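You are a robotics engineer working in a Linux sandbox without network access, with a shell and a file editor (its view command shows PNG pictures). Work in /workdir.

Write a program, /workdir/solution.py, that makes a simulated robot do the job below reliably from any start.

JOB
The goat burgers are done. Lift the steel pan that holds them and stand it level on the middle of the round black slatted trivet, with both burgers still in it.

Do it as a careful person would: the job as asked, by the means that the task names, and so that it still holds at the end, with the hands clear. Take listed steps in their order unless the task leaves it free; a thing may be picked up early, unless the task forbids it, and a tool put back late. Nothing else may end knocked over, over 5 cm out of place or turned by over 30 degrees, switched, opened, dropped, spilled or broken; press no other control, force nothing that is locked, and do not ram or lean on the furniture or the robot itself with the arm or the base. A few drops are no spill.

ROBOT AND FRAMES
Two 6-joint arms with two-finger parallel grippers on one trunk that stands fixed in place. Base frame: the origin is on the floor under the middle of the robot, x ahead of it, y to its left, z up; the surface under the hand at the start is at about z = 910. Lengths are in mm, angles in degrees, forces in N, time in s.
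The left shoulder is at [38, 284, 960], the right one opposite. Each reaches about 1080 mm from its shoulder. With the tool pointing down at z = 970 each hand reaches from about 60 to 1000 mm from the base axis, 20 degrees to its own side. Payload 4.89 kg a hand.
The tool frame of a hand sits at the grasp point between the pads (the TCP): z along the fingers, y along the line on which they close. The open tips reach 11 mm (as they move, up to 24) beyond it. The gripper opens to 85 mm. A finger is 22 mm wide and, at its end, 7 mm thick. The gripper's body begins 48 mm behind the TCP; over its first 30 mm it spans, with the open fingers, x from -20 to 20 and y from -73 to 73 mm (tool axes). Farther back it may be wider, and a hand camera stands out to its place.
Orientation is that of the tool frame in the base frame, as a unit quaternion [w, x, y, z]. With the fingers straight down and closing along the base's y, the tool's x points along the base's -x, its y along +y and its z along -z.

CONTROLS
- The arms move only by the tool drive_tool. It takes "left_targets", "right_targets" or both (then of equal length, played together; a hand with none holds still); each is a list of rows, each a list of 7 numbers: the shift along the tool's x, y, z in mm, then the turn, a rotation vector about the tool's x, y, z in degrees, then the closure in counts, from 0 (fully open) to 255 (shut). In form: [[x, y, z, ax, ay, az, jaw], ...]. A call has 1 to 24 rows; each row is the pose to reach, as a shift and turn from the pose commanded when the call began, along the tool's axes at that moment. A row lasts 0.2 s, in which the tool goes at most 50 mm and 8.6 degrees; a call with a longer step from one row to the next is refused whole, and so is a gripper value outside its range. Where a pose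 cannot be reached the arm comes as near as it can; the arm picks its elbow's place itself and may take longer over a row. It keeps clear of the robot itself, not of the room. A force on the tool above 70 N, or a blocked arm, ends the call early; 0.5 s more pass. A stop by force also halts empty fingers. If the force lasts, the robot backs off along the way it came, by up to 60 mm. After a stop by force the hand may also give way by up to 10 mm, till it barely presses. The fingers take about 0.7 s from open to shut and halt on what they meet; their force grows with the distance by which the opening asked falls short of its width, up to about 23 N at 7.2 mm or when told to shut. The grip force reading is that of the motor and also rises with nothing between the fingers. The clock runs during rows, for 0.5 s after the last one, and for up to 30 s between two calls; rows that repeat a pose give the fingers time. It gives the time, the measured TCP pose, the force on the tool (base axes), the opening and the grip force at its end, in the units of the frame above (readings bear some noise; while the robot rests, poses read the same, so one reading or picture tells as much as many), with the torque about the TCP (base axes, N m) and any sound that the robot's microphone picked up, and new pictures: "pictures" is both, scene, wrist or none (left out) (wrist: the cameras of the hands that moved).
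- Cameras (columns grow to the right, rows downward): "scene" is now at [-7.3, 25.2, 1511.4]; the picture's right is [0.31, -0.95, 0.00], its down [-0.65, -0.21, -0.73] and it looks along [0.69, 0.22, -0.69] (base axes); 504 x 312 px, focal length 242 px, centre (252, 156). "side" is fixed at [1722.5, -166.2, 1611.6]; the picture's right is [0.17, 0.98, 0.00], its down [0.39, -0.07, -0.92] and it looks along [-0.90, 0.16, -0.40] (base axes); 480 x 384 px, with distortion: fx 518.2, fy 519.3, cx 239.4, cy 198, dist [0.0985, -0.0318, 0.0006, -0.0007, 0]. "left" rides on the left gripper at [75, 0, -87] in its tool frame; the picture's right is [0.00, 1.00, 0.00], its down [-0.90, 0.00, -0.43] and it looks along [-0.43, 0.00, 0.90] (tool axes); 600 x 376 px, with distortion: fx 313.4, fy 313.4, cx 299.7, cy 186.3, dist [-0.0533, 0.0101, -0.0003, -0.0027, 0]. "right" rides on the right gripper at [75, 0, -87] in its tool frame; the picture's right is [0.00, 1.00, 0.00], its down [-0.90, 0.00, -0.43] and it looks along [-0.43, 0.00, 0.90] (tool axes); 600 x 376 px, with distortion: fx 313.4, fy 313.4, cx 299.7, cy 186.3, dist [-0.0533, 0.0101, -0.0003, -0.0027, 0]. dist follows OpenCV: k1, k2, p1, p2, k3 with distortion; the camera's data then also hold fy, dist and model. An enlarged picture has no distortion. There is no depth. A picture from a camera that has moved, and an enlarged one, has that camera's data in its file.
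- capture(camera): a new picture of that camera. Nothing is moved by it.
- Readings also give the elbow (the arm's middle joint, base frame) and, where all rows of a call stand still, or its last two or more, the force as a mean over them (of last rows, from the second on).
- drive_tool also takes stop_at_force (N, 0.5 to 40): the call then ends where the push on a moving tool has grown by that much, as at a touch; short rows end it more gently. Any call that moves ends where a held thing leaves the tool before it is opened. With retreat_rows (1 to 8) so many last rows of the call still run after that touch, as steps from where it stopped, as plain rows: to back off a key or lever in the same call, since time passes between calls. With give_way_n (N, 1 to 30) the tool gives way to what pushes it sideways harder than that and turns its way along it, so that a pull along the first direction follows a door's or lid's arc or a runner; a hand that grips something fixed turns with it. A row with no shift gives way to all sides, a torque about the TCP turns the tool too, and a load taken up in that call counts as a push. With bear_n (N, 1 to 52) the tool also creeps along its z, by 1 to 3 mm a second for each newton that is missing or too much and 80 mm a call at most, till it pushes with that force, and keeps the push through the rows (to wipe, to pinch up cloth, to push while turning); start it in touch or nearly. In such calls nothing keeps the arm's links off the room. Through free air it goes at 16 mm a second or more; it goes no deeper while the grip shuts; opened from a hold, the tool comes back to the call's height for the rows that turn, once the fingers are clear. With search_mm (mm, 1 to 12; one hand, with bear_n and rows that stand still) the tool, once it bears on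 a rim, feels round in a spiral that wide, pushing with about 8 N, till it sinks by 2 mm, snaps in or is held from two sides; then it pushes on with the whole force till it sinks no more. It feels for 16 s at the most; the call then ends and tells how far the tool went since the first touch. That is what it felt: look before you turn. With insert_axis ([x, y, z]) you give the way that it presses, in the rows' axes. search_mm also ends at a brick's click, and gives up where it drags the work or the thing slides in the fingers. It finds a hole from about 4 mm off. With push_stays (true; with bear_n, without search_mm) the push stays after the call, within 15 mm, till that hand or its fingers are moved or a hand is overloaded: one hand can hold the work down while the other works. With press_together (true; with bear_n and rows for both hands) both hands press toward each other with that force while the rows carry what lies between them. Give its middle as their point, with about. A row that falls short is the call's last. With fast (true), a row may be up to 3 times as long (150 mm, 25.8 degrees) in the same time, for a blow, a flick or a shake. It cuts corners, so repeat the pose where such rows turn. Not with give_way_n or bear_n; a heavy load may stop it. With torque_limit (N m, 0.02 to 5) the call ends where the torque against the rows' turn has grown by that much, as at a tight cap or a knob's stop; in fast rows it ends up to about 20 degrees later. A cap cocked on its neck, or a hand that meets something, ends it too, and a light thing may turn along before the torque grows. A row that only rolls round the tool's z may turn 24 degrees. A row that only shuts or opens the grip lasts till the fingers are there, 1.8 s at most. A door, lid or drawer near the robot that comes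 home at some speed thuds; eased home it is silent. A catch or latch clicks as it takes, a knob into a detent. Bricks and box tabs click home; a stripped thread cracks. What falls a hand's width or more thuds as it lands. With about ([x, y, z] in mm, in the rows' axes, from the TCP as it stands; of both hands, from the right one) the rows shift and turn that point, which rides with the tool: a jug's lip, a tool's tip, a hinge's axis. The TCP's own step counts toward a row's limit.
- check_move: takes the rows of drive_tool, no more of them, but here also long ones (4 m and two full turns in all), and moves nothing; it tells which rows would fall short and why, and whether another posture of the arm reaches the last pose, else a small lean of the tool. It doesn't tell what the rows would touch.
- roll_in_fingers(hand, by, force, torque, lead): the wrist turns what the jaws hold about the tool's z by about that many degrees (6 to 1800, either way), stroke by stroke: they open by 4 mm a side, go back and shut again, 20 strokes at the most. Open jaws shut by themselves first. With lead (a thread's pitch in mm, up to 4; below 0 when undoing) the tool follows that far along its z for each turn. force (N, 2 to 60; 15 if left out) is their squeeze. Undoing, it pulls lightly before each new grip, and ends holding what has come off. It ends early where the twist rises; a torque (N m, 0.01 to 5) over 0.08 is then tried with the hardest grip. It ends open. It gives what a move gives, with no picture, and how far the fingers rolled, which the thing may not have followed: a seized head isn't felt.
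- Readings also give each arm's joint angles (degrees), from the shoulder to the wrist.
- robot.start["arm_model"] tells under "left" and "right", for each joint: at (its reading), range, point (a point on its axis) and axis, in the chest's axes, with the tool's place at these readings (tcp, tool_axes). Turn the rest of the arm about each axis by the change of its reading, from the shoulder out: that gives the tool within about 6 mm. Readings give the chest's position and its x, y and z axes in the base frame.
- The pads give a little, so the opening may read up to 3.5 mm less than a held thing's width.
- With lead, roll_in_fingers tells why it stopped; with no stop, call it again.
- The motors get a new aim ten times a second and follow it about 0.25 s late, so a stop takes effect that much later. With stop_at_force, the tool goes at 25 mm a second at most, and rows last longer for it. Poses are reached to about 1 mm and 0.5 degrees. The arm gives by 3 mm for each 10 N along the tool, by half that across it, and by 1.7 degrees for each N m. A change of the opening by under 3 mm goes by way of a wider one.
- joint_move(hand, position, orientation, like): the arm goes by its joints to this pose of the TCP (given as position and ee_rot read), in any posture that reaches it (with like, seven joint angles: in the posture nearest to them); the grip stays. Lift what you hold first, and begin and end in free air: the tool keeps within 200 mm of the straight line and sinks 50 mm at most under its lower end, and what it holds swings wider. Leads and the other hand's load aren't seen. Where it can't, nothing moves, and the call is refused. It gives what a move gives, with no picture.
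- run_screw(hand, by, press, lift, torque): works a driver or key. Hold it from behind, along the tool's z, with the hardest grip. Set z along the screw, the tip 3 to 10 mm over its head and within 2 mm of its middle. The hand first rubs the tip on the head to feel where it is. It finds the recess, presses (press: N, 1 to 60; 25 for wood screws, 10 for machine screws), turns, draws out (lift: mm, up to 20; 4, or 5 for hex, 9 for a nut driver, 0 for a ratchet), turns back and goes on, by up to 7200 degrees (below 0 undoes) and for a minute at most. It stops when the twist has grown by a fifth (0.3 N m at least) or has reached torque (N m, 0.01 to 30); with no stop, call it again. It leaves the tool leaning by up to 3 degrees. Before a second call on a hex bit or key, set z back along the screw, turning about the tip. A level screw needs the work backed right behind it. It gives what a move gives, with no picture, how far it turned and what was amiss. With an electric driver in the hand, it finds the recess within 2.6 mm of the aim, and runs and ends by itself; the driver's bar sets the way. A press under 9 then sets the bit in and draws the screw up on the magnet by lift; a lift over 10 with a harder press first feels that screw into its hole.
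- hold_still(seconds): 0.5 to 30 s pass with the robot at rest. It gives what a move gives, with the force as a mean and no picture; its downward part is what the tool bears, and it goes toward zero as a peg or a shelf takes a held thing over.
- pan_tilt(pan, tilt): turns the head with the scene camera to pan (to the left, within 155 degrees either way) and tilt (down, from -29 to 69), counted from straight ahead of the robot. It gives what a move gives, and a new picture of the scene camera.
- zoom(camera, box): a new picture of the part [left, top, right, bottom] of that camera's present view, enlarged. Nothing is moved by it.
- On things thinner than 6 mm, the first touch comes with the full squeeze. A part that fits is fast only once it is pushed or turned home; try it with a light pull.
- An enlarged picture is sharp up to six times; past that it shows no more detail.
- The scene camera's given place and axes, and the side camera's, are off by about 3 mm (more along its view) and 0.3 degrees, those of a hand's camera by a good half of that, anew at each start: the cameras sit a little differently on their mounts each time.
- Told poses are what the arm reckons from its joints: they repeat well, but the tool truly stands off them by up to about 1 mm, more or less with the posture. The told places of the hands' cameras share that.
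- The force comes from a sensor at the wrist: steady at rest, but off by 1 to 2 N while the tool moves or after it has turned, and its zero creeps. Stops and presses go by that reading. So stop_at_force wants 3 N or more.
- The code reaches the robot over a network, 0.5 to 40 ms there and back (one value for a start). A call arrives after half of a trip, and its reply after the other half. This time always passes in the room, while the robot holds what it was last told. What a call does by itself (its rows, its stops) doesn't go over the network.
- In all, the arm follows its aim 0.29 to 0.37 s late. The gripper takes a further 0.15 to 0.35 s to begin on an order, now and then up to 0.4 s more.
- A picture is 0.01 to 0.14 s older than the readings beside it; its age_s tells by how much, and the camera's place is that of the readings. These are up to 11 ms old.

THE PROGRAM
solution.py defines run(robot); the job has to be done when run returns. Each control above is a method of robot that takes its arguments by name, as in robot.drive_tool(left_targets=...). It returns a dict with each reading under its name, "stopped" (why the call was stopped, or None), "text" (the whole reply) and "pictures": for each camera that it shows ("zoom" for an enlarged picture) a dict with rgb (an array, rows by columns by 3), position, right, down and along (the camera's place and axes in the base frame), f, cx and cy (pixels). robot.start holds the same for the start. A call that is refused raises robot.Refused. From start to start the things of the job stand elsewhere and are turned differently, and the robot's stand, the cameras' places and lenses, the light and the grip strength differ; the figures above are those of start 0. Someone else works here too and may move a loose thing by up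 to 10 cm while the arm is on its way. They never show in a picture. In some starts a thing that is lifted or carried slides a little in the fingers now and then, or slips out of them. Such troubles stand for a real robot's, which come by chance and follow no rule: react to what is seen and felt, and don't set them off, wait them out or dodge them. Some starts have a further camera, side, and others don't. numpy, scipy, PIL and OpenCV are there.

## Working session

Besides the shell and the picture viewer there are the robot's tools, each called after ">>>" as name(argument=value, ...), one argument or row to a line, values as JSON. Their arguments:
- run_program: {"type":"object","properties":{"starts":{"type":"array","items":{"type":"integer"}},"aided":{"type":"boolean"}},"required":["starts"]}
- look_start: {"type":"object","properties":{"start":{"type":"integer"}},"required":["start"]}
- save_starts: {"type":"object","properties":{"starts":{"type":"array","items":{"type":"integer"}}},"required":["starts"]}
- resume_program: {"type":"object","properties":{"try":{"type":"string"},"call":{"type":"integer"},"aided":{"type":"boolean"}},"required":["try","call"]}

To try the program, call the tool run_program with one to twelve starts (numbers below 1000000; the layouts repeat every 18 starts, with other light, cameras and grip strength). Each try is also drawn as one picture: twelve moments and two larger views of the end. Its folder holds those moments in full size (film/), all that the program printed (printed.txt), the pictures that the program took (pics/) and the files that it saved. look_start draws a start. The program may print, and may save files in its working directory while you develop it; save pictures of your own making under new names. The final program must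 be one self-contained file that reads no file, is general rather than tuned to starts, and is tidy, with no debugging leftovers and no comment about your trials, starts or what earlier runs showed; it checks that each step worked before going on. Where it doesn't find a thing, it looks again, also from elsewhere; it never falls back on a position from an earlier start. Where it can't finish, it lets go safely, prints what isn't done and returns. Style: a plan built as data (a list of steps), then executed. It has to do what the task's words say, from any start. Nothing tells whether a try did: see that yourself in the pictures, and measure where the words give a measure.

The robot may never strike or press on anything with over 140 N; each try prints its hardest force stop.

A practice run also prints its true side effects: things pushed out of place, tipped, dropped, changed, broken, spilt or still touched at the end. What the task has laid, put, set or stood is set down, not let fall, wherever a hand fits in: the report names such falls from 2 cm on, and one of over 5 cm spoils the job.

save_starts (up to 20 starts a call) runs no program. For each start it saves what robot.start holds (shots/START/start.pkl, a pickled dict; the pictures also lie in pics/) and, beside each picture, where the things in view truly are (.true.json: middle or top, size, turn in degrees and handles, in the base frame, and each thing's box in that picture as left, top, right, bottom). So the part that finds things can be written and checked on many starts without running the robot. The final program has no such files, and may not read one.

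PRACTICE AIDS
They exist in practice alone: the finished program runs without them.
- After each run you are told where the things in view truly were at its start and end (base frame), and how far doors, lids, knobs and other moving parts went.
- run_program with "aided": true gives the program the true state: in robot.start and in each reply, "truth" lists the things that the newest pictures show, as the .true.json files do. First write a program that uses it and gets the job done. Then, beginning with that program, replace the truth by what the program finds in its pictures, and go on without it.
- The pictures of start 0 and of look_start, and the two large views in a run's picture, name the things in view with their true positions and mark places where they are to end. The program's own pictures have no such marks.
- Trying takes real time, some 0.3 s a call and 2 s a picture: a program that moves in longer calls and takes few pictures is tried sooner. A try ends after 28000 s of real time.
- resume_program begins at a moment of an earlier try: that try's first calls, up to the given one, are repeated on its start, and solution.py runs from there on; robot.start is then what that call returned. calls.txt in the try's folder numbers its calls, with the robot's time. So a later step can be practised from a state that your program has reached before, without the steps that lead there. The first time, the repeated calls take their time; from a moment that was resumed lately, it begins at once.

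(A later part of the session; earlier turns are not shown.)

>>> run_program(
  starts=[30,31,32,33,34,35,36,37,38,39,40,41],
)

```text
start 30: the program ran to its end; ended at 50 s after 72 calls; force stops 0; side effects: none; picture: runs/016_start30/film.png
truly, at the start (base frame, mm): saute pan middle [593.0, 280.0, 1045.0], turned 137.0 degrees; trivet top [658.0, -118.0, 928.0], turned 134.0 degrees; induction hob minus key middle [488.0, 187.0, 971.0], slid to -0.0 (shut 0.0, open 2.0); induction hob plus key middle [488.0, 137.0, 971.0], slid to -0.0 (shut 0.0, open 2.0); induction hob power key middle [488.0, 87.0, 971.0], slid to -0.0 (shut 0.0, open 2.0); trivet middle [658.0, -118.0, 919.0], turned 134.0 degrees; goat burger middle [679.0, 245.0, 991.0]
truly, at the end (base frame, mm): saute pan middle [630.0, 1.0, 1002.0], turned 105.0 degrees; trivet top [658.0, -118.0, 928.0], turned 134.0 degrees; induction hob power key middle [488.0, 87.0, 971.0], slid to -0.0 (shut 0.0, open 2.0); goat burger middle [654.0, -164.0, 948.0]; induction hob plus key middle [488.0, 137.0, 971.0], slid to -0.0 (shut 0.0, open 2.0); induction hob middle [646.0, 192.0, 940.0], turned 90.0 degrees; induction hob minus key middle [488.0, 187.0, 971.0], slid to -0.0 (shut 0.0, open 2.0); goat burger middle [684.0, -75.0, 948.0]; trivet middle [658.0, -118.0, 919.0], turned 134.0 degrees; induction hob plug middle [900.0, -313.0, 978.0], turned -180.0 degrees; lid middle [935.0, 112.0, 1157.0], turned 85.0 degrees; induction hob cord middle [856.0, -118.0, 917.0]; oil bottle middle [935.0, 112.0, 1036.0], turned 85.0 degrees; pepper mill middle [1040.0, -90.0, 1000.0], turned 90.0 degrees; utensil drawer middle [634.0, -80.0, 779.0], slid to 0.0 (shut 0.0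, open 420.0)
truly, parts that move: induction hob minus key slides from 0 (shut) to 2 (open) mm: -0 at the start, -0 to -0 on the way, -0 at the end; induction hob plus key slides from 0 (shut) to 2 (open) mm: -0 at the start, -0 to -0 on the way, -0 at the end; induction hob power key slides from 0 (shut) to 2 (open) mm: -0 at the start, -0 to -0 on the way, -0 at the end; utensil drawer slides from 0 (shut) to 420 (open) mm: 0 at the start, 0 to 0 on the way, 0 at the end; cutlery drawer slides from 0 (shut) to 420 (open) mm: 0 at the start, 0 to 0 on the way, 0 at the end
Done: the pan stands 2 mm from the trivet's middle, +4 mm from its top and tilted by 0.4 degrees, with both burgers in it.

start 31: the program ran to its end; ended at 76 s after 97 calls; force stops 0; side effects: none; picture: runs/016_start31/film.png
truly, at the start (base frame, mm): saute pan middle [493.0, 330.0, 1045.0], turned 137.0 degrees; trivet top [492.0, -54.0, 928.0], turned 70.0 degrees; trivet middle [492.0, -54.0, 919.0], turned 70.0 degrees; goat burger middle [579.0, 296.0, 991.0]; induction hob power key middle [388.0, 137.0, 971.0], slid to -0.0 (shut 0.0, open 2.0); induction hob minus key middle [388.0, 237.0, 971.0], slid to -0.0 (shut 0.0, open 2.0); induction hob plus key middle [388.0, 187.0, 971.0], slid to -0.0 (shut 0.0, open 2.0); goat burger middle [601.0, 204.0, 991.0]; induction hob middle [546.0, 242.0, 940.0], turned 90.0 degrees; dip spoon middle [626.0, 526.0, 949.0], turned -138.0 degrees; induction hob cord middle [756.0, -67.0, 917.0]; utensil drawer middle [534.0, -30.0, 779.0], slid to 0.0 (shut 0.0, open 420.0); lid middle [835.0, 162.0, 1157.0], turned 85.0 degrees; dip bowl middle [685.0, 585.0, 935.0], turned 90.0 degrees; induction hob plug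 middle [800.0, -263.0, 978.0], turned -180.0 degrees; oil bottle middle [835.0, 162.0, 1036.0], turned 85.0 degrees
truly, at the end (base frame, mm): saute pan middle [460.0, 65.0, 1002.0], turned 105.0 degrees; trivet top [492.0, -54.0, 928.0], turned 70.0 degrees; induction hob power key middle [388.0, 137.0, 971.0], slid to -0.0 (shut 0.0, open 2.0); induction hob plus key middle [388.0, 187.0, 971.0], slid to -0.0 (shut 0.0, open 2.0); induction hob minus key middle [388.0, 237.0, 971.0], slid to -0.0 (shut 0.0, open 2.0); goat burger middle [483.0, -101.0, 948.0]; induction hob middle [546.0, 242.0, 940.0], turned 90.0 degrees; goat burger middle [514.0, -11.0, 948.0]; trivet middle [492.0, -54.0, 919.0], turned 70.0 degrees; induction hob plug middle [800.0, -263.0, 978.0], turned -180.0 degrees; induction hob cord middle [756.0, -67.0, 917.0]; lid middle [835.0, 162.0, 1157.0], turned 85.0 degrees; oil bottle middle [835.0, 162.0, 1036.0], turned 85.0 degrees; utensil drawer middle [534.0, -30.0, 779.0], slid to 0.0 (shut 0.0, open 420.0)
truly, parts that move: induction hob power key slides from 0 (shut) to 2 (open) mm: -0 at the start, -0 to -0 on the way, -0 at the end; induction hob minus key slides from 0 (shut) to 2 (open) mm: -0 at the start, -0 to -0 on the way, -0 at the end; induction hob plus key slides from 0 (shut) to 2 (open) mm: -0 at the start, -0 to -0 on the way, -0 at the end; utensil drawer slides from 0 (shut) to 420 (open) mm: 0 at the start, 0 to 0 on the way, 0 at the end; cutlery drawer slides from 0 (shut) to 420 (open) mm: 0 at the start, 0 to 0 on the way, 0 at the end
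At the step 'lift', the pan has slid in the fingers; going on from 'empty hands'.
Done: the pan stands 0 mm from the trivet's middle, +1 mm from its top and tilted by 0.5 degrees, with both burgers in it.

start 32: the program ran to its end; ended at 55 s after 75 calls; force stops 0; side effects: none; picture: runs/016_start32/film.png
truly, at the start (base frame, mm): saute pan middle [543.0, 330.0, 1045.0], turned 137.0 degrees; trivet top [490.0, -137.0, 928.0], turned 136.0 degrees; induction hob minus key middle [438.0, 237.0, 971.0], slid to -0.0 (shut 0.0, open 2.0); induction hob plus key middle [438.0, 187.0, 971.0], slid to -0.0 (shut 0.0, open 2.0); goat burger middle [629.0, 295.0, 991.0]; trivet middle [490.0, -137.0, 919.0], turned 136.0 degrees; goat burger middle [651.0, 204.0, 991.0]; induction hob power key middle [438.0, 137.0, 971.0], slid to -0.0 (shut 0.0, open 2.0); induction hob middle [596.0, 242.0, 940.0], turned 90.0 degrees; lid middle [885.0, 162.0, 1157.0], turned 85.0 degrees; utensil drawer middle [584.0, -30.0, 779.0], slid to 0.0 (shut 0.0, open 420.0); induction hob cord middle [806.0, -68.0, 917.0]; oil bottle middle [885.0, 162.0, 1036.0], turned 85.0 degrees
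truly, at the end (base frame, mm): saute pan middle [459.0, -19.0, 1002.0], turned 105.0 degrees; trivet top [490.0, -137.0, 928.0], turned 136.0 degrees; induction hob power key middle [438.0, 137.0, 971.0], slid to -0.0 (shut 0.0, open 2.0); induction hob plus key middle [438.0, 187.0, 971.0], slid to -0.0 (shut 0.0, open 2.0); goat burger middle [483.0, -184.0, 948.0]; induction hob minus key middle [438.0, 237.0, 971.0], slid to -0.0 (shut 0.0, open 2.0); goat burger middle [514.0, -95.0, 948.0]; trivet middle [490.0, -137.0, 919.0], turned 136.0 degrees; induction hob middle [596.0, 242.0, 940.0], turned 90.0 degrees; induction hob plug middle [850.0, -263.0, 978.0], turned -180.0 degrees; induction hob cord middle [806.0, -68.0, 917.0]; utensil drawer middle [584.0, -30.0, 779.0], slid to 0.0 (shut 0.0, open 420.0)
truly, parts that move: induction hob minus key slides from 0 (shut) to 2 (open) mm: -0 at the start, -0 to -0 on the way, -0 at the end; induction hob plus key slides from 0 (shut) to 2 (open) mm: -0 at the start, -0 to -0 on the way, -0 at the end; induction hob power key slides from 0 (shut) to 2 (open) mm: -0 at the start, -0 to -0 on the way, -0 at the end; utensil drawer slides from 0 (shut) to 420 (open) mm: 0 at the start, 0 to 0 on the way, 0 at the end; cutlery drawer slides from 0 (shut) to 420 (open) mm: 0 at the start, 0 to 0 on the way, 0 at the end
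Done: the pan stands 1 mm from the trivet's middle, +0 mm from its top and tilted by 0.6 degrees, with both burgers in it.

start 33: the program ran to its end; ended at 100 s after 126 calls; force stops 0; side effects: none; picture: runs/016_start33/film.png
truly, at the start (base frame, mm): saute pan middle [543.0, 280.0, 1045.0], turned 137.0 degrees; trivet top [620.0, -288.0, 928.0], turned -149.0 degrees; induction hob plus key middle [438.0, 137.0, 971.0], slid to -0.0 (shut 0.0, open 2.0); induction hob minus key middle [438.0, 187.0, 971.0], slid to -0.0 (shut 0.0, open 2.0); induction hob power key middle [438.0, 87.0, 971.0], slid to -0.0 (shut 0.0, open 2.0); goat burger middle [629.0, 246.0, 991.0]; goat burger middle [651.0, 154.0, 991.0]; induction hob middle [596.0, 192.0, 940.0], turned 90.0 degrees; trivet middle [620.0, -288.0, 919.0], turned -149.0 degrees; lid middle [885.0, 112.0, 1157.0], turned 85.0 degrees
truly, at the end (base frame, mm): saute pan middle [586.0, -171.0, 1002.0], turned 105.0 degrees; trivet top [620.0, -288.0, 928.0], turned -149.0 degrees; goat burger middle [611.0, -338.0, 948.0]; goat burger middle [641.0, -247.0, 948.0]; trivet middle [620.0, -288.0, 919.0], turned -149.0 degrees; induction hob power key middle [438.0, 87.0, 971.0], slid to -0.0 (shut 0.0, open 2.0); induction hob plug middle [850.0, -313.0, 978.0], turned -180.0 degrees; induction hob plus key middle [438.0, 137.0, 971.0], slid to -0.0 (shut 0.0, open 2.0); induction hob cord middle [806.0, -117.0, 917.0]; induction hob minus key middle [438.0, 187.0, 971.0], slid to -0.0 (shut 0.0, open 2.0); induction hob middle [596.0, 192.0, 940.0], turned 90.0 degrees; lid middle [885.0, 112.0, 1157.0], turned 85.0 degrees; utensil drawer middle [584.0, -80.0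, 779.0], slid to 0.0 (shut 0.0, open 420.0); oil bottle middle [885.0, 112.0, 1036.0], turned 85.0 degrees
truly, parts that move: induction hob plus key slides from 0 (shut) to 2 (open) mm: -0 at the start, -0 to -0 on the way, -0 at the end; induction hob minus key slides from 0 (shut) to 2 (open) mm: -0 at the start, -0 to -0 on the way, -0 at the end; induction hob power key slides from 0 (shut) to 2 (open) mm: -0 at the start, -0 to -0 on the way, -0 at the end; cutlery drawer slides from 0 (shut) to 420 (open) mm: 0 at the start, 0 to 0 on the way, 0 at the end; utensil drawer slides from 0 (shut) to 420 (open) mm: 0 at the start, 0 to 0 on the way, 0 at the end
At the step 'lift', the pan has slid in the fingers; going on from 'empty hands'.
At the step 'lift', the pan is out of the left hand; going on from 'find pan'.
Done: the pan stands 1 mm from the trivet's middle, -2 mm from its top and tilted by 0.1 degrees, with both burgers in it.

start 34: the program ran to its end; ended at 54 s after 80 calls; force stops 0; side effects: none; picture: runs/016_start34/film.png
truly, at the start (base frame, mm): saute pan middle [543.0, 330.0, 1045.0], turned 137.0 degrees; trivet top [607.0, -233.0, 928.0], turned 55.0 degrees; induction hob plus key middle [438.0, 187.0, 971.0], slid to -0.0 (shut 0.0, open 2.0); induction hob minus key middle [438.0, 237.0, 971.0], slid to -0.0 (shut 0.0, open 2.0); induction hob power key middle [438.0, 137.0, 971.0], slid to -0.0 (shut 0.0, open 2.0); trivet middle [607.0, -233.0, 919.0], turned 55.0 degrees; goat burger middle [651.0, 204.0, 991.0]; goat burger middle [629.0, 295.0, 991.0]; induction hob middle [596.0, 242.0, 940.0], turned 90.0 degrees
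truly, at the end (base frame, mm): saute pan middle [574.0, -113.0, 1002.0], turned 104.0 degrees; trivet top [607.0, -233.0, 928.0], turned 55.0 degrees; goat burger middle [595.0, -278.0, 948.0]; goat burger middle [627.0, -189.0, 948.0]; trivet middle [607.0, -233.0, 919.0], turned 55.0 degrees; induction hob power key middle [438.0, 137.0, 971.0], slid to -0.0 (shut 0.0, open 2.0); induction hob plug middle [850.0, -263.0, 978.0], turned -180.0 degrees; induction hob plus key middle [438.0, 187.0, 971.0], slid to -0.0 (shut 0.0, open 2.0); induction hob middle [596.0, 242.0, 940.0], turned 90.0 degrees; induction hob cord middle [806.0, -68.0, 917.0]; lid middle [885.0, 162.0, 1157.0], turned 85.0 degrees; utensil drawer middle [584.0, -30.0, 779.0], slid to 0.0 (shut 0.0, open 420.0); oil bottle middle [885.0, 162.0, 1036.0], turned 85.0 degrees
truly, parts that move: induction hob plus key slides from 0 (shut) to 2 (open) mm: -0 at the start, -0 to -0 on the way, -0 at the end; induction hob minus key slides from 0 (shut) to 2 (open) mm: -0 at the start, -0 to -0 on the way, -0 at the end; induction hob power key slides from 0 (shut) to 2 (open) mm: -0 at the start, -0 to -0 on the way, -0 at the end; cutlery drawer slides from 0 (shut) to 420 (open) mm: 0 at the start, 0 to 0 on the way, 0 at the end; utensil drawer slides from 0 (shut) to 420 (open) mm: 0 at the start, 0 to 0 on the way, 0 at the end
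Done: the pan stands 3 mm from the trivet's middle, +2 mm from its top and tilted by 0.4 degrees, with both burgers in it.

start 35: the program ran to its end; ended at 49 s after 70 calls; force stops 0; side effects: none; picture: runs/016_start35/film.png
truly, at the start (base frame, mm): saute pan middle [543.0, 280.0, 1045.0], turned 137.0 degrees; trivet top [599.0, -151.0, 928.0], turned -132.0 degrees; induction hob minus key middle [438.0, 187.0, 971.0], slid to -0.0 (shut 0.0, open 2.0); trivet middle [599.0, -151.0, 919.0], turned -132.0 degrees; induction hob plus key middle [438.0, 137.0, 971.0], slid to -0.0 (shut 0.0, open 2.0); induction hob power key middle [438.0, 87.0, 971.0], slid to -0.0 (shut 0.0, open 2.0); goat burger middle [629.0, 245.0, 991.0]; goat burger middle [651.0, 154.0, 991.0]; induction hob middle [596.0, 192.0, 940.0], turned 90.0 degrees
truly, at the end (base frame, mm): saute pan middle [566.0, -33.0, 1002.0], turned 104.0 degrees; trivet top [599.0, -151.0, 928.0], turned -132.0 degrees; induction hob power key middle [438.0, 87.0, 971.0], slid to -0.0 (shut 0.0, open 2.0); goat burger middle [588.0, -197.0, 948.0]; induction hob plus key middle [438.0, 137.0, 971.0], slid to -0.0 (shut 0.0, open 2.0); induction hob minus key middle [438.0, 187.0, 971.0], slid to -0.0 (shut 0.0, open 2.0); induction hob middle [596.0, 192.0, 940.0], turned 90.0 degrees; goat burger middle [619.0, -109.0, 948.0]; trivet middle [599.0, -151.0, 919.0], turned -132.0 degrees; induction hob plug middle [850.0, -313.0, 978.0], turned -180.0 degrees; lid middle [885.0, 112.0, 1157.0], turned 85.0 degrees; induction hob cord middle [806.0, -118.0, 917.0]; oil bottle middle [885.0, 112.0, 1036.0], turned 85.0 degrees; utensil drawer middle [584.0,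 -80.0, 779.0], slid to 0.0 (shut 0.0, open 420.0); pepper mill middle [990.0, -90.0, 1000.0], turned 90.0 degrees
truly, parts that move: induction hob minus key slides from 0 (shut) to 2 (open) mm: -0 at the start, -0 to -0 on the way, -0 at the end; induction hob plus key slides from 0 (shut) to 2 (open) mm: -0 at the start, -0 to -0 on the way, -0 at the end; induction hob power key slides from 0 (shut) to 2 (open) mm: -0 at the start, -0 to -0 on the way, -0 at the end; utensil drawer slides from 0 (shut) to 420 (open) mm: 0 at the start, 0 to 0 on the way, 0 at the end; cutlery drawer slides from 0 (shut) to 420 (open) mm: 0 at the start, 0 to 0 on the way, 0 at the end
Done: the pan stands 1 mm from the trivet's middle, +0 mm from its top and tilted by 0.5 degrees, with both burgers in it.

start 36: the program ran to its end; ended at 53 s after 73 calls; force stops 0; side effects: none; picture: runs/016_start36/film.png
truly, at the start (base frame, mm): saute pan middle [543.0, 280.0, 1045.0], turned 137.0 degrees; trivet top [533.0, -236.0, 928.0], turned 127.0 degrees; goat burger middle [629.0, 245.0, 991.0]; induction hob minus key middle [438.0, 187.0, 971.0], slid to -0.0 (shut 0.0, open 2.0); induction hob plus key middle [438.0, 137.0, 971.0], slid to -0.0 (shut 0.0, open 2.0); goat burger middle [651.0, 154.0, 991.0]; induction hob middle [596.0, 192.0, 940.0], turned 90.0 degrees; induction hob power key middle [438.0, 87.0, 971.0], slid to -0.0 (shut 0.0, open 2.0); trivet middle [533.0, -236.0, 919.0], turned 127.0 degrees; lid middle [885.0, 112.0, 1157.0], turned 85.0 degrees; dip spoon middle [676.0, 476.0, 949.0], turned -138.0 degrees; oil bottle middle [885.0, 112.0, 1036.0], turned 85.0 degrees
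truly, at the end (base frame, mm): saute pan middle [503.0, -116.0, 1002.0], turned 104.0 degrees; trivet top [533.0, -236.0, 928.0], turned 127.0 degrees; induction hob power key middle [438.0, 87.0, 971.0], slid to -0.0 (shut 0.0, open 2.0); goat burger middle [525.0, -281.0, 948.0]; induction hob plus key middle [438.0, 137.0, 971.0], slid to -0.0 (shut 0.0, open 2.0); goat burger middle [557.0, -192.0, 948.0]; trivet middle [533.0, -236.0, 919.0], turned 127.0 degrees; induction hob minus key middle [438.0, 187.0, 971.0], slid to -0.0 (shut 0.0, open 2.0); induction hob middle [596.0, 192.0, 940.0], turned 90.0 degrees; induction hob plug middle [850.0, -313.0, 978.0], turned -180.0 degrees; utensil drawer middle [584.0, -80.0, 779.0], slid to 0.0 (shut 0.0, open 420.0); lid middle [885.0, 112.0, 1157.0], turned 85.0 degrees; induction hob cord middle [806.0, -118.0, 917.0]
truly, parts that move: induction hob minus key slides from 0 (shut) to 2 (open) mm: -0 at the start, -0 to -0 on the way, -0 at the end; induction hob plus key slides from 0 (shut) to 2 (open) mm: -0 at the start, -0 to -0 on the way, -0 at the end; induction hob power key slides from 0 (shut) to 2 (open) mm: -0 at the start, -0 to -0 on the way, -0 at the end; cutlery drawer slides from 0 (shut) to 420 (open) mm: 0 at the start, 0 to 0 on the way, 0 at the end; utensil drawer slides from 0 (shut) to 420 (open) mm: 0 at the start, 0 to 0 on the way, 0 at the end
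Done: the pan stands 2 mm from the trivet's middle, +2 mm from its top and tilted by 0.4 degrees, with both burgers in it.

start 37: the program ran to its end; ended at 101 s after 127 calls; force stops 0; side effects: none; picture: runs/016_start37/film.png
truly, at the start (base frame, mm): saute pan middle [543.0, 280.0, 1045.0], turned 137.0 degrees; trivet top [597.0, -297.0, 928.0], turned -136.0 degrees; trivet middle [597.0, -297.0, 919.0], turned -136.0 degrees; induction hob plus key middle [438.0, 137.0, 971.0], slid to -0.0 (shut 0.0, open 2.0); induction hob power key middle [438.0, 87.0, 971.0], slid to -0.0 (shut 0.0, open 2.0); induction hob minus key middle [438.0, 187.0, 971.0], slid to -0.0 (shut 0.0, open 2.0); goat burger middle [651.0, 154.0, 991.0]; goat burger middle [629.0, 245.0, 991.0]; induction hob middle [596.0, 192.0, 940.0], turned 90.0 degrees; induction hob plug middle [850.0, -313.0, 978.0], turned -180.0 degrees; induction hob cord middle [806.0, -118.0, 917.0]
truly, at the end (base frame, mm): saute pan middle [564.0, -178.0, 1002.0], turned 105.0 degrees; trivet top [597.0, -297.0, 928.0], turned -136.0 degrees; goat burger middle [592.0, -362.0, 948.0]; goat burger middle [619.0, -260.0, 948.0]; trivet middle [597.0, -297.0, 919.0], turned -136.0 degrees; induction hob power key middle [438.0, 87.0, 971.0], slid to -0.0 (shut 0.0, open 2.0); induction hob plug middle [850.0, -313.0, 978.0], turned -180.0 degrees; induction hob cord middle [806.0, -118.0, 917.0]; induction hob middle [596.0, 192.0, 940.0], turned 90.0 degrees; lid middle [885.0, 112.0, 1157.0], turned 85.0 degrees; utensil drawer middle [584.0, -80.0, 779.0], slid to 0.0 (shut 0.0, open 420.0); oil bottle middle [885.0, 112.0, 1036.0], turned 85.0 degrees
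truly, parts that move: induction hob plus key slides from 0 (shut) to 2 (open) mm: -0 at the start, -0 to -0 on the way, -0 at the end; induction hob power key slides from 0 (shut) to 2 (open) mm: -0 at the start, -0 to -0 on the way, -0 at the end; induction hob minus key slides from 0 (shut) to 2 (open) mm: -0 at the start, -0 to -0 on the way, -0 at the end; cutlery drawer slides from 0 (shut) to 420 (open) mm: 0 at the start, 0 to 0 on the way, 0 at the end; utensil drawer slides from 0 (shut) to 420 (open) mm: 0 at the start, 0 to 0 on the way, 0 at the end
At the step 'lift', the pan is out of the right hand; going on from 'find pan'.
At the step 'carry', the pan is out of the right hand; going on from 'find pan'.
Done: the pan stands 2 mm from the trivet's middle, +2 mm from its top and tilted by 0.4 degrees, with both burgers in it.

start 38: the program ran to its end; ended at 49 s after 70 calls; force stops 0; side effects: none; picture: runs/016_start38/film.png
truly, at the start (base frame, mm): saute pan middle [543.0, 280.0, 1045.0], turned 137.0 degrees; trivet top [518.0, -112.0, 928.0], turned 37.0 degrees; induction hob minus key middle [438.0, 187.0, 971.0], slid to -0.0 (shut 0.0, open 2.0); induction hob plus key middle [438.0, 137.0, 971.0], slid to -0.0 (shut 0.0, open 2.0); induction hob power key middle [438.0, 87.0, 971.0], slid to -0.0 (shut 0.0, open 2.0); goat burger middle [629.0, 245.0, 991.0]; goat burger middle [651.0, 154.0, 991.0]; induction hob middle [596.0, 192.0, 940.0], turned 90.0 degrees; trivet middle [518.0, -112.0, 919.0], turned 37.0 degrees
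truly, at the end (base frame, mm): saute pan middle [488.0, 3.0, 1002.0], turned 105.0 degrees; trivet top [518.0, -112.0, 928.0], turned 37.0 degrees; induction hob power key middle [438.0, 87.0, 971.0], slid to -0.0 (shut 0.0, open 2.0); induction hob plus key middle [438.0, 137.0, 971.0], slid to -0.0 (shut 0.0, open 2.0); induction hob minus key middle [438.0, 187.0, 971.0], slid to -0.0 (shut 0.0, open 2.0); goat burger middle [511.0, -162.0, 948.0]; goat burger middle [542.0, -73.0, 948.0]; trivet middle [518.0, -112.0, 919.0], turned 37.0 degrees; induction hob middle [596.0, 192.0, 940.0], turned 90.0 degrees; induction hob plug middle [850.0, -313.0, 978.0], turned -180.0 degrees; induction hob cord middle [806.0, -118.0, 917.0]; lid middle [885.0, 112.0, 1157.0], turned 85.0 degrees; utensil drawer middle [584.0, -80.0, 779.0], slid to 0.0 (shut 0.0, open 420.0)
truly, parts that move: induction hob minus key slides from 0 (shut) to 2 (open) mm: -0 at the start, -0 to -0 on the way, -0 at the end; induction hob plus key slides from 0 (shut) to 2 (open) mm: -0 at the start, -0 to -0 on the way, -0 at the end; induction hob power key slides from 0 (shut) to 2 (open) mm: -0 at the start, -0 to -0 on the way, -0 at the end; utensil drawer slides from 0 (shut) to 420 (open) mm: 0 at the start, 0 to 0 on the way, 0 at the end; cutlery drawer slides from 0 (shut) to 420 (open) mm: 0 at the start, 0 to 0 on the way, 0 at the end
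Done: the pan stands 5 mm from the trivet's middle, -1 mm from its top and tilted by 0.1 degrees, with both burgers in it.

start 39: the program ran to its end; ended at 55 s after 75 calls; force stops 0; side effects: none; picture: runs/016_start39/film.png
truly, at the start (base frame, mm): saute pan middle [493.0, 280.0, 1045.0], turned 137.0 degrees; trivet top [545.0, -249.0, 928.0], turned -95.0 degrees; goat burger middle [579.0, 245.0, 991.0]; goat burger middle [601.0, 154.0, 991.0]; induction hob middle [546.0, 192.0, 940.0], turned 90.0 degrees; induction hob minus key middle [388.0, 187.0, 971.0], slid to -0.0 (shut 0.0, open 2.0); induction hob plus key middle [388.0, 137.0, 971.0], slid to -0.0 (shut 0.0, open 2.0); induction hob power key middle [388.0, 87.0, 971.0], slid to -0.0 (shut 0.0, open 2.0); lid middle [835.0, 112.0, 1157.0], turned 85.0 degrees; trivet middle [545.0, -249.0, 919.0], turned -95.0 degrees; oil bottle middle [835.0, 112.0, 1036.0], turned 85.0 degrees; dip spoon middle [626.0, 476.0, 949.0], turned -138.0 degrees
truly, at the end (base frame, mm): saute pan middle [513.0, -129.0, 1002.0], turned 104.0 degrees; trivet top [545.0, -249.0, 928.0], turned -95.0 degrees; goat burger middle [534.0, -293.0, 948.0]; induction hob power key middle [388.0, 87.0, 971.0], slid to -0.0 (shut 0.0, open 2.0); goat burger middle [566.0, -205.0, 948.0]; trivet middle [545.0, -249.0, 919.0], turned -95.0 degrees; induction hob plus key middle [388.0, 137.0, 971.0], slid to -0.0 (shut 0.0, open 2.0); induction hob plug middle [800.0, -313.0, 978.0], turned -180.0 degrees; induction hob minus key middle [388.0, 187.0, 971.0], slid to -0.0 (shut 0.0, open 2.0); induction hob middle [546.0, 192.0, 940.0], turned 90.0 degrees; lid middle [835.0, 112.0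, 1157.0], turned 85.0 degrees; induction hob cord middle [756.0, -118.0, 917.0]; utensil drawer middle [534.0, -80.0, 779.0], slid to 0.0 (shut 0.0, open 420.0); oil bottle middle [835.0, 112.0, 1036.0], turned 85.0 degrees
truly, parts that move: induction hob minus key slides from 0 (shut) to 2 (open) mm: -0 at the start, -0 to -0 on the way, -0 at the end; induction hob plus key slides from 0 (shut) to 2 (open) mm: -0 at the start, -0 to -0 on the way, -0 at the end; induction hob power key slides from 0 (shut) to 2 (open) mm: -0 at the start, -0 to -0 on the way, -0 at the end; cutlery drawer slides from 0 (shut) to 420 (open) mm: 0 at the start, 0 to 0 on the way, 0 at the end; utensil drawer slides from 0 (shut) to 420 (open) mm: 0 at the start, 0 to 0 on the way, 0 at the end
Done: the pan stands 0 mm from the trivet's middle, +0 mm from its top and tilted by 0.4 degrees, with both burgers in it.

start 40: the program ran to its end; ended at 68 s after 85 calls; force stops 0; side effects: none; picture: runs/016_start40/film.png
truly, at the start (base frame, mm): saute pan middle [593.0, 280.0, 1045.0], turned 137.0 degrees; trivet top [582.0, -159.0, 928.0], turned 51.0 degrees; induction hob minus key middle [488.0, 187.0, 971.0], slid to -0.0 (shut 0.0, open 2.0); trivet middle [582.0, -159.0, 919.0], turned 51.0 degrees; induction hob plus key middle [488.0, 137.0, 971.0], slid to -0.0 (shut 0.0, open 2.0); goat burger middle [679.0, 245.0, 991.0]; induction hob power key middle [488.0, 87.0, 971.0], slid to -0.0 (shut 0.0, open 2.0); induction hob middle [646.0, 192.0, 940.0], turned 90.0 degrees; goat burger middle [701.0, 154.0, 991.0]; dip spoon middle [726.0, 476.0, 949.0], turned -138.0 degrees
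truly, at the end (base frame, mm): saute pan middle [549.0, -39.0, 1002.0], turned 105.0 degrees; trivet top [582.0, -159.0, 928.0], turned 51.0 degrees; induction hob power key middle [488.0, 87.0, 971.0], slid to -0.0 (shut 0.0, open 2.0); induction hob plus key middle [488.0, 137.0, 971.0], slid to -0.0 (shut 0.0, open 2.0); goat burger middle [571.0, -204.0, 948.0]; induction hob minus key middle [488.0, 187.0, 971.0], slid to -0.0 (shut 0.0, open 2.0); goat burger middle [603.0, -114.0, 948.0]; trivet middle [582.0, -159.0, 919.0], turned 51.0 degrees; induction hob middle [646.0, 192.0, 940.0], turned 90.0 degrees; induction hob plug middle [900.0, -313.0, 978.0], turned -180.0 degrees; induction hob cord middle [856.0, -118.0, 917.0]; lid middle [935.0, 112.0, 1157.0], turned 85.0 degrees; utensil drawer middle [634.0, -80.0, 779.0], slid to 0.0 (shut 0.0, open 420.0); oil bottle middle [935.0, 112.0, 1036.0], turned 85.0 degrees
truly, parts that move: induction hob minus key slides from 0 (shut) to 2 (open) mm: -0 at the start, -0 to -0 on the way, -0 at the end; induction hob plus key slides from 0 (shut) to 2 (open) mm: -0 at the start, -0 to -0 on the way, -0 at the end; induction hob power key slides from 0 (shut) to 2 (open) mm: -0 at the start, -0 to -0 on the way, -0 at the end; utensil drawer slides from 0 (shut) to 420 (open) mm: 0 at the start, 0 to 0 on the way, 0 at the end; cutlery drawer slides from 0 (shut) to 420 (open) mm: 0 at the start, 0 to 0 on the way, 0 at the end
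At the step 'lift', the pan is out of the left hand; going on from 'find pan'.
Done: the pan stands 2 mm from the trivet's middle, +1 mm from its top and tilted by 0.6 degrees, with both burgers in it.

start 41: the program ran to its end; ended at 50 s after 69 calls; force stops 0; side effects: none; picture: runs/016_start41/film.png
truly, at the start (base frame, mm): saute pan middle [543.0, 230.0, 1045.0], turned 137.0 degrees; trivet top [544.0, -168.0, 928.0], turned 53.0 degrees; induction hob minus key middle [438.0, 137.0, 971.0], slid to -0.0 (shut 0.0, open 2.0); induction hob plus key middle [438.0, 87.0, 971.0], slid to -0.0 (shut 0.0, open 2.0); induction hob power key middle [438.0, 37.0, 971.0], slid to -0.0 (shut 0.0, open 2.0); goat burger middle [629.0, 195.0, 991.0]; goat burger middle [651.0, 104.0, 991.0]; induction hob middle [596.0, 142.0, 940.0], turned 90.0 degrees; trivet middle [544.0, -168.0, 919.0], turned 53.0 degrees; lid middle [885.0, 62.0, 1157.0], turned 85.0 degrees
truly, at the end (base frame, mm): saute pan middle [515.0, -49.0, 1002.0], turned 104.0 degrees; trivet top [544.0, -168.0, 928.0], turned 53.0 degrees; induction hob power key middle [438.0, 37.0, 971.0], slid to -0.0 (shut 0.0, open 2.0); induction hob plus key middle [438.0, 87.0, 971.0], slid to -0.0 (shut 0.0, open 2.0); induction hob minus key middle [438.0, 137.0, 971.0], slid to -0.0 (shut 0.0, open 2.0); goat burger middle [535.0, -214.0, 948.0]; induction hob middle [596.0, 142.0, 940.0], turned 90.0 degrees; goat burger middle [567.0, -126.0, 948.0]; trivet middle [544.0, -168.0, 919.0], turned 53.0 degrees; induction hob plug middle [850.0, -363.0, 978.0], turned -180.0 degrees; induction hob cord middle [806.0, -168.0, 917.0]; lid middle [885.0, 62.0,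 1157.0], turned 85.0 degrees; oil bottle middle [885.0, 62.0, 1036.0], turned 85.0 degrees; utensil drawer middle [584.0, -130.0, 779.0], slid to 0.0 (shut 0.0, open 420.0)
truly, parts that move: induction hob minus key slides from 0 (shut) to 2 (open) mm: -0 at the start, -0 to -0 on the way, -0 at the end; induction hob plus key slides from 0 (shut) to 2 (open) mm: -0 at the start, -0 to -0 on the way, -0 at the end; induction hob power key slides from 0 (shut) to 2 (open) mm: -0 at the start, -0 to -0 on the way, -0 at the end; utensil drawer slides from 0 (shut) to 420 (open) mm: 0 at the start, 0 to 0 on the way, 0 at the end; cutlery drawer slides from 0 (shut) to 420 (open) mm: 0 at the start, 0 to 0 on the way, 0 at the end
Done: the pan stands 2 mm from the trivet's middle, +3 mm from its top and tilted by 0.9 degrees, with both burgers in it.
```

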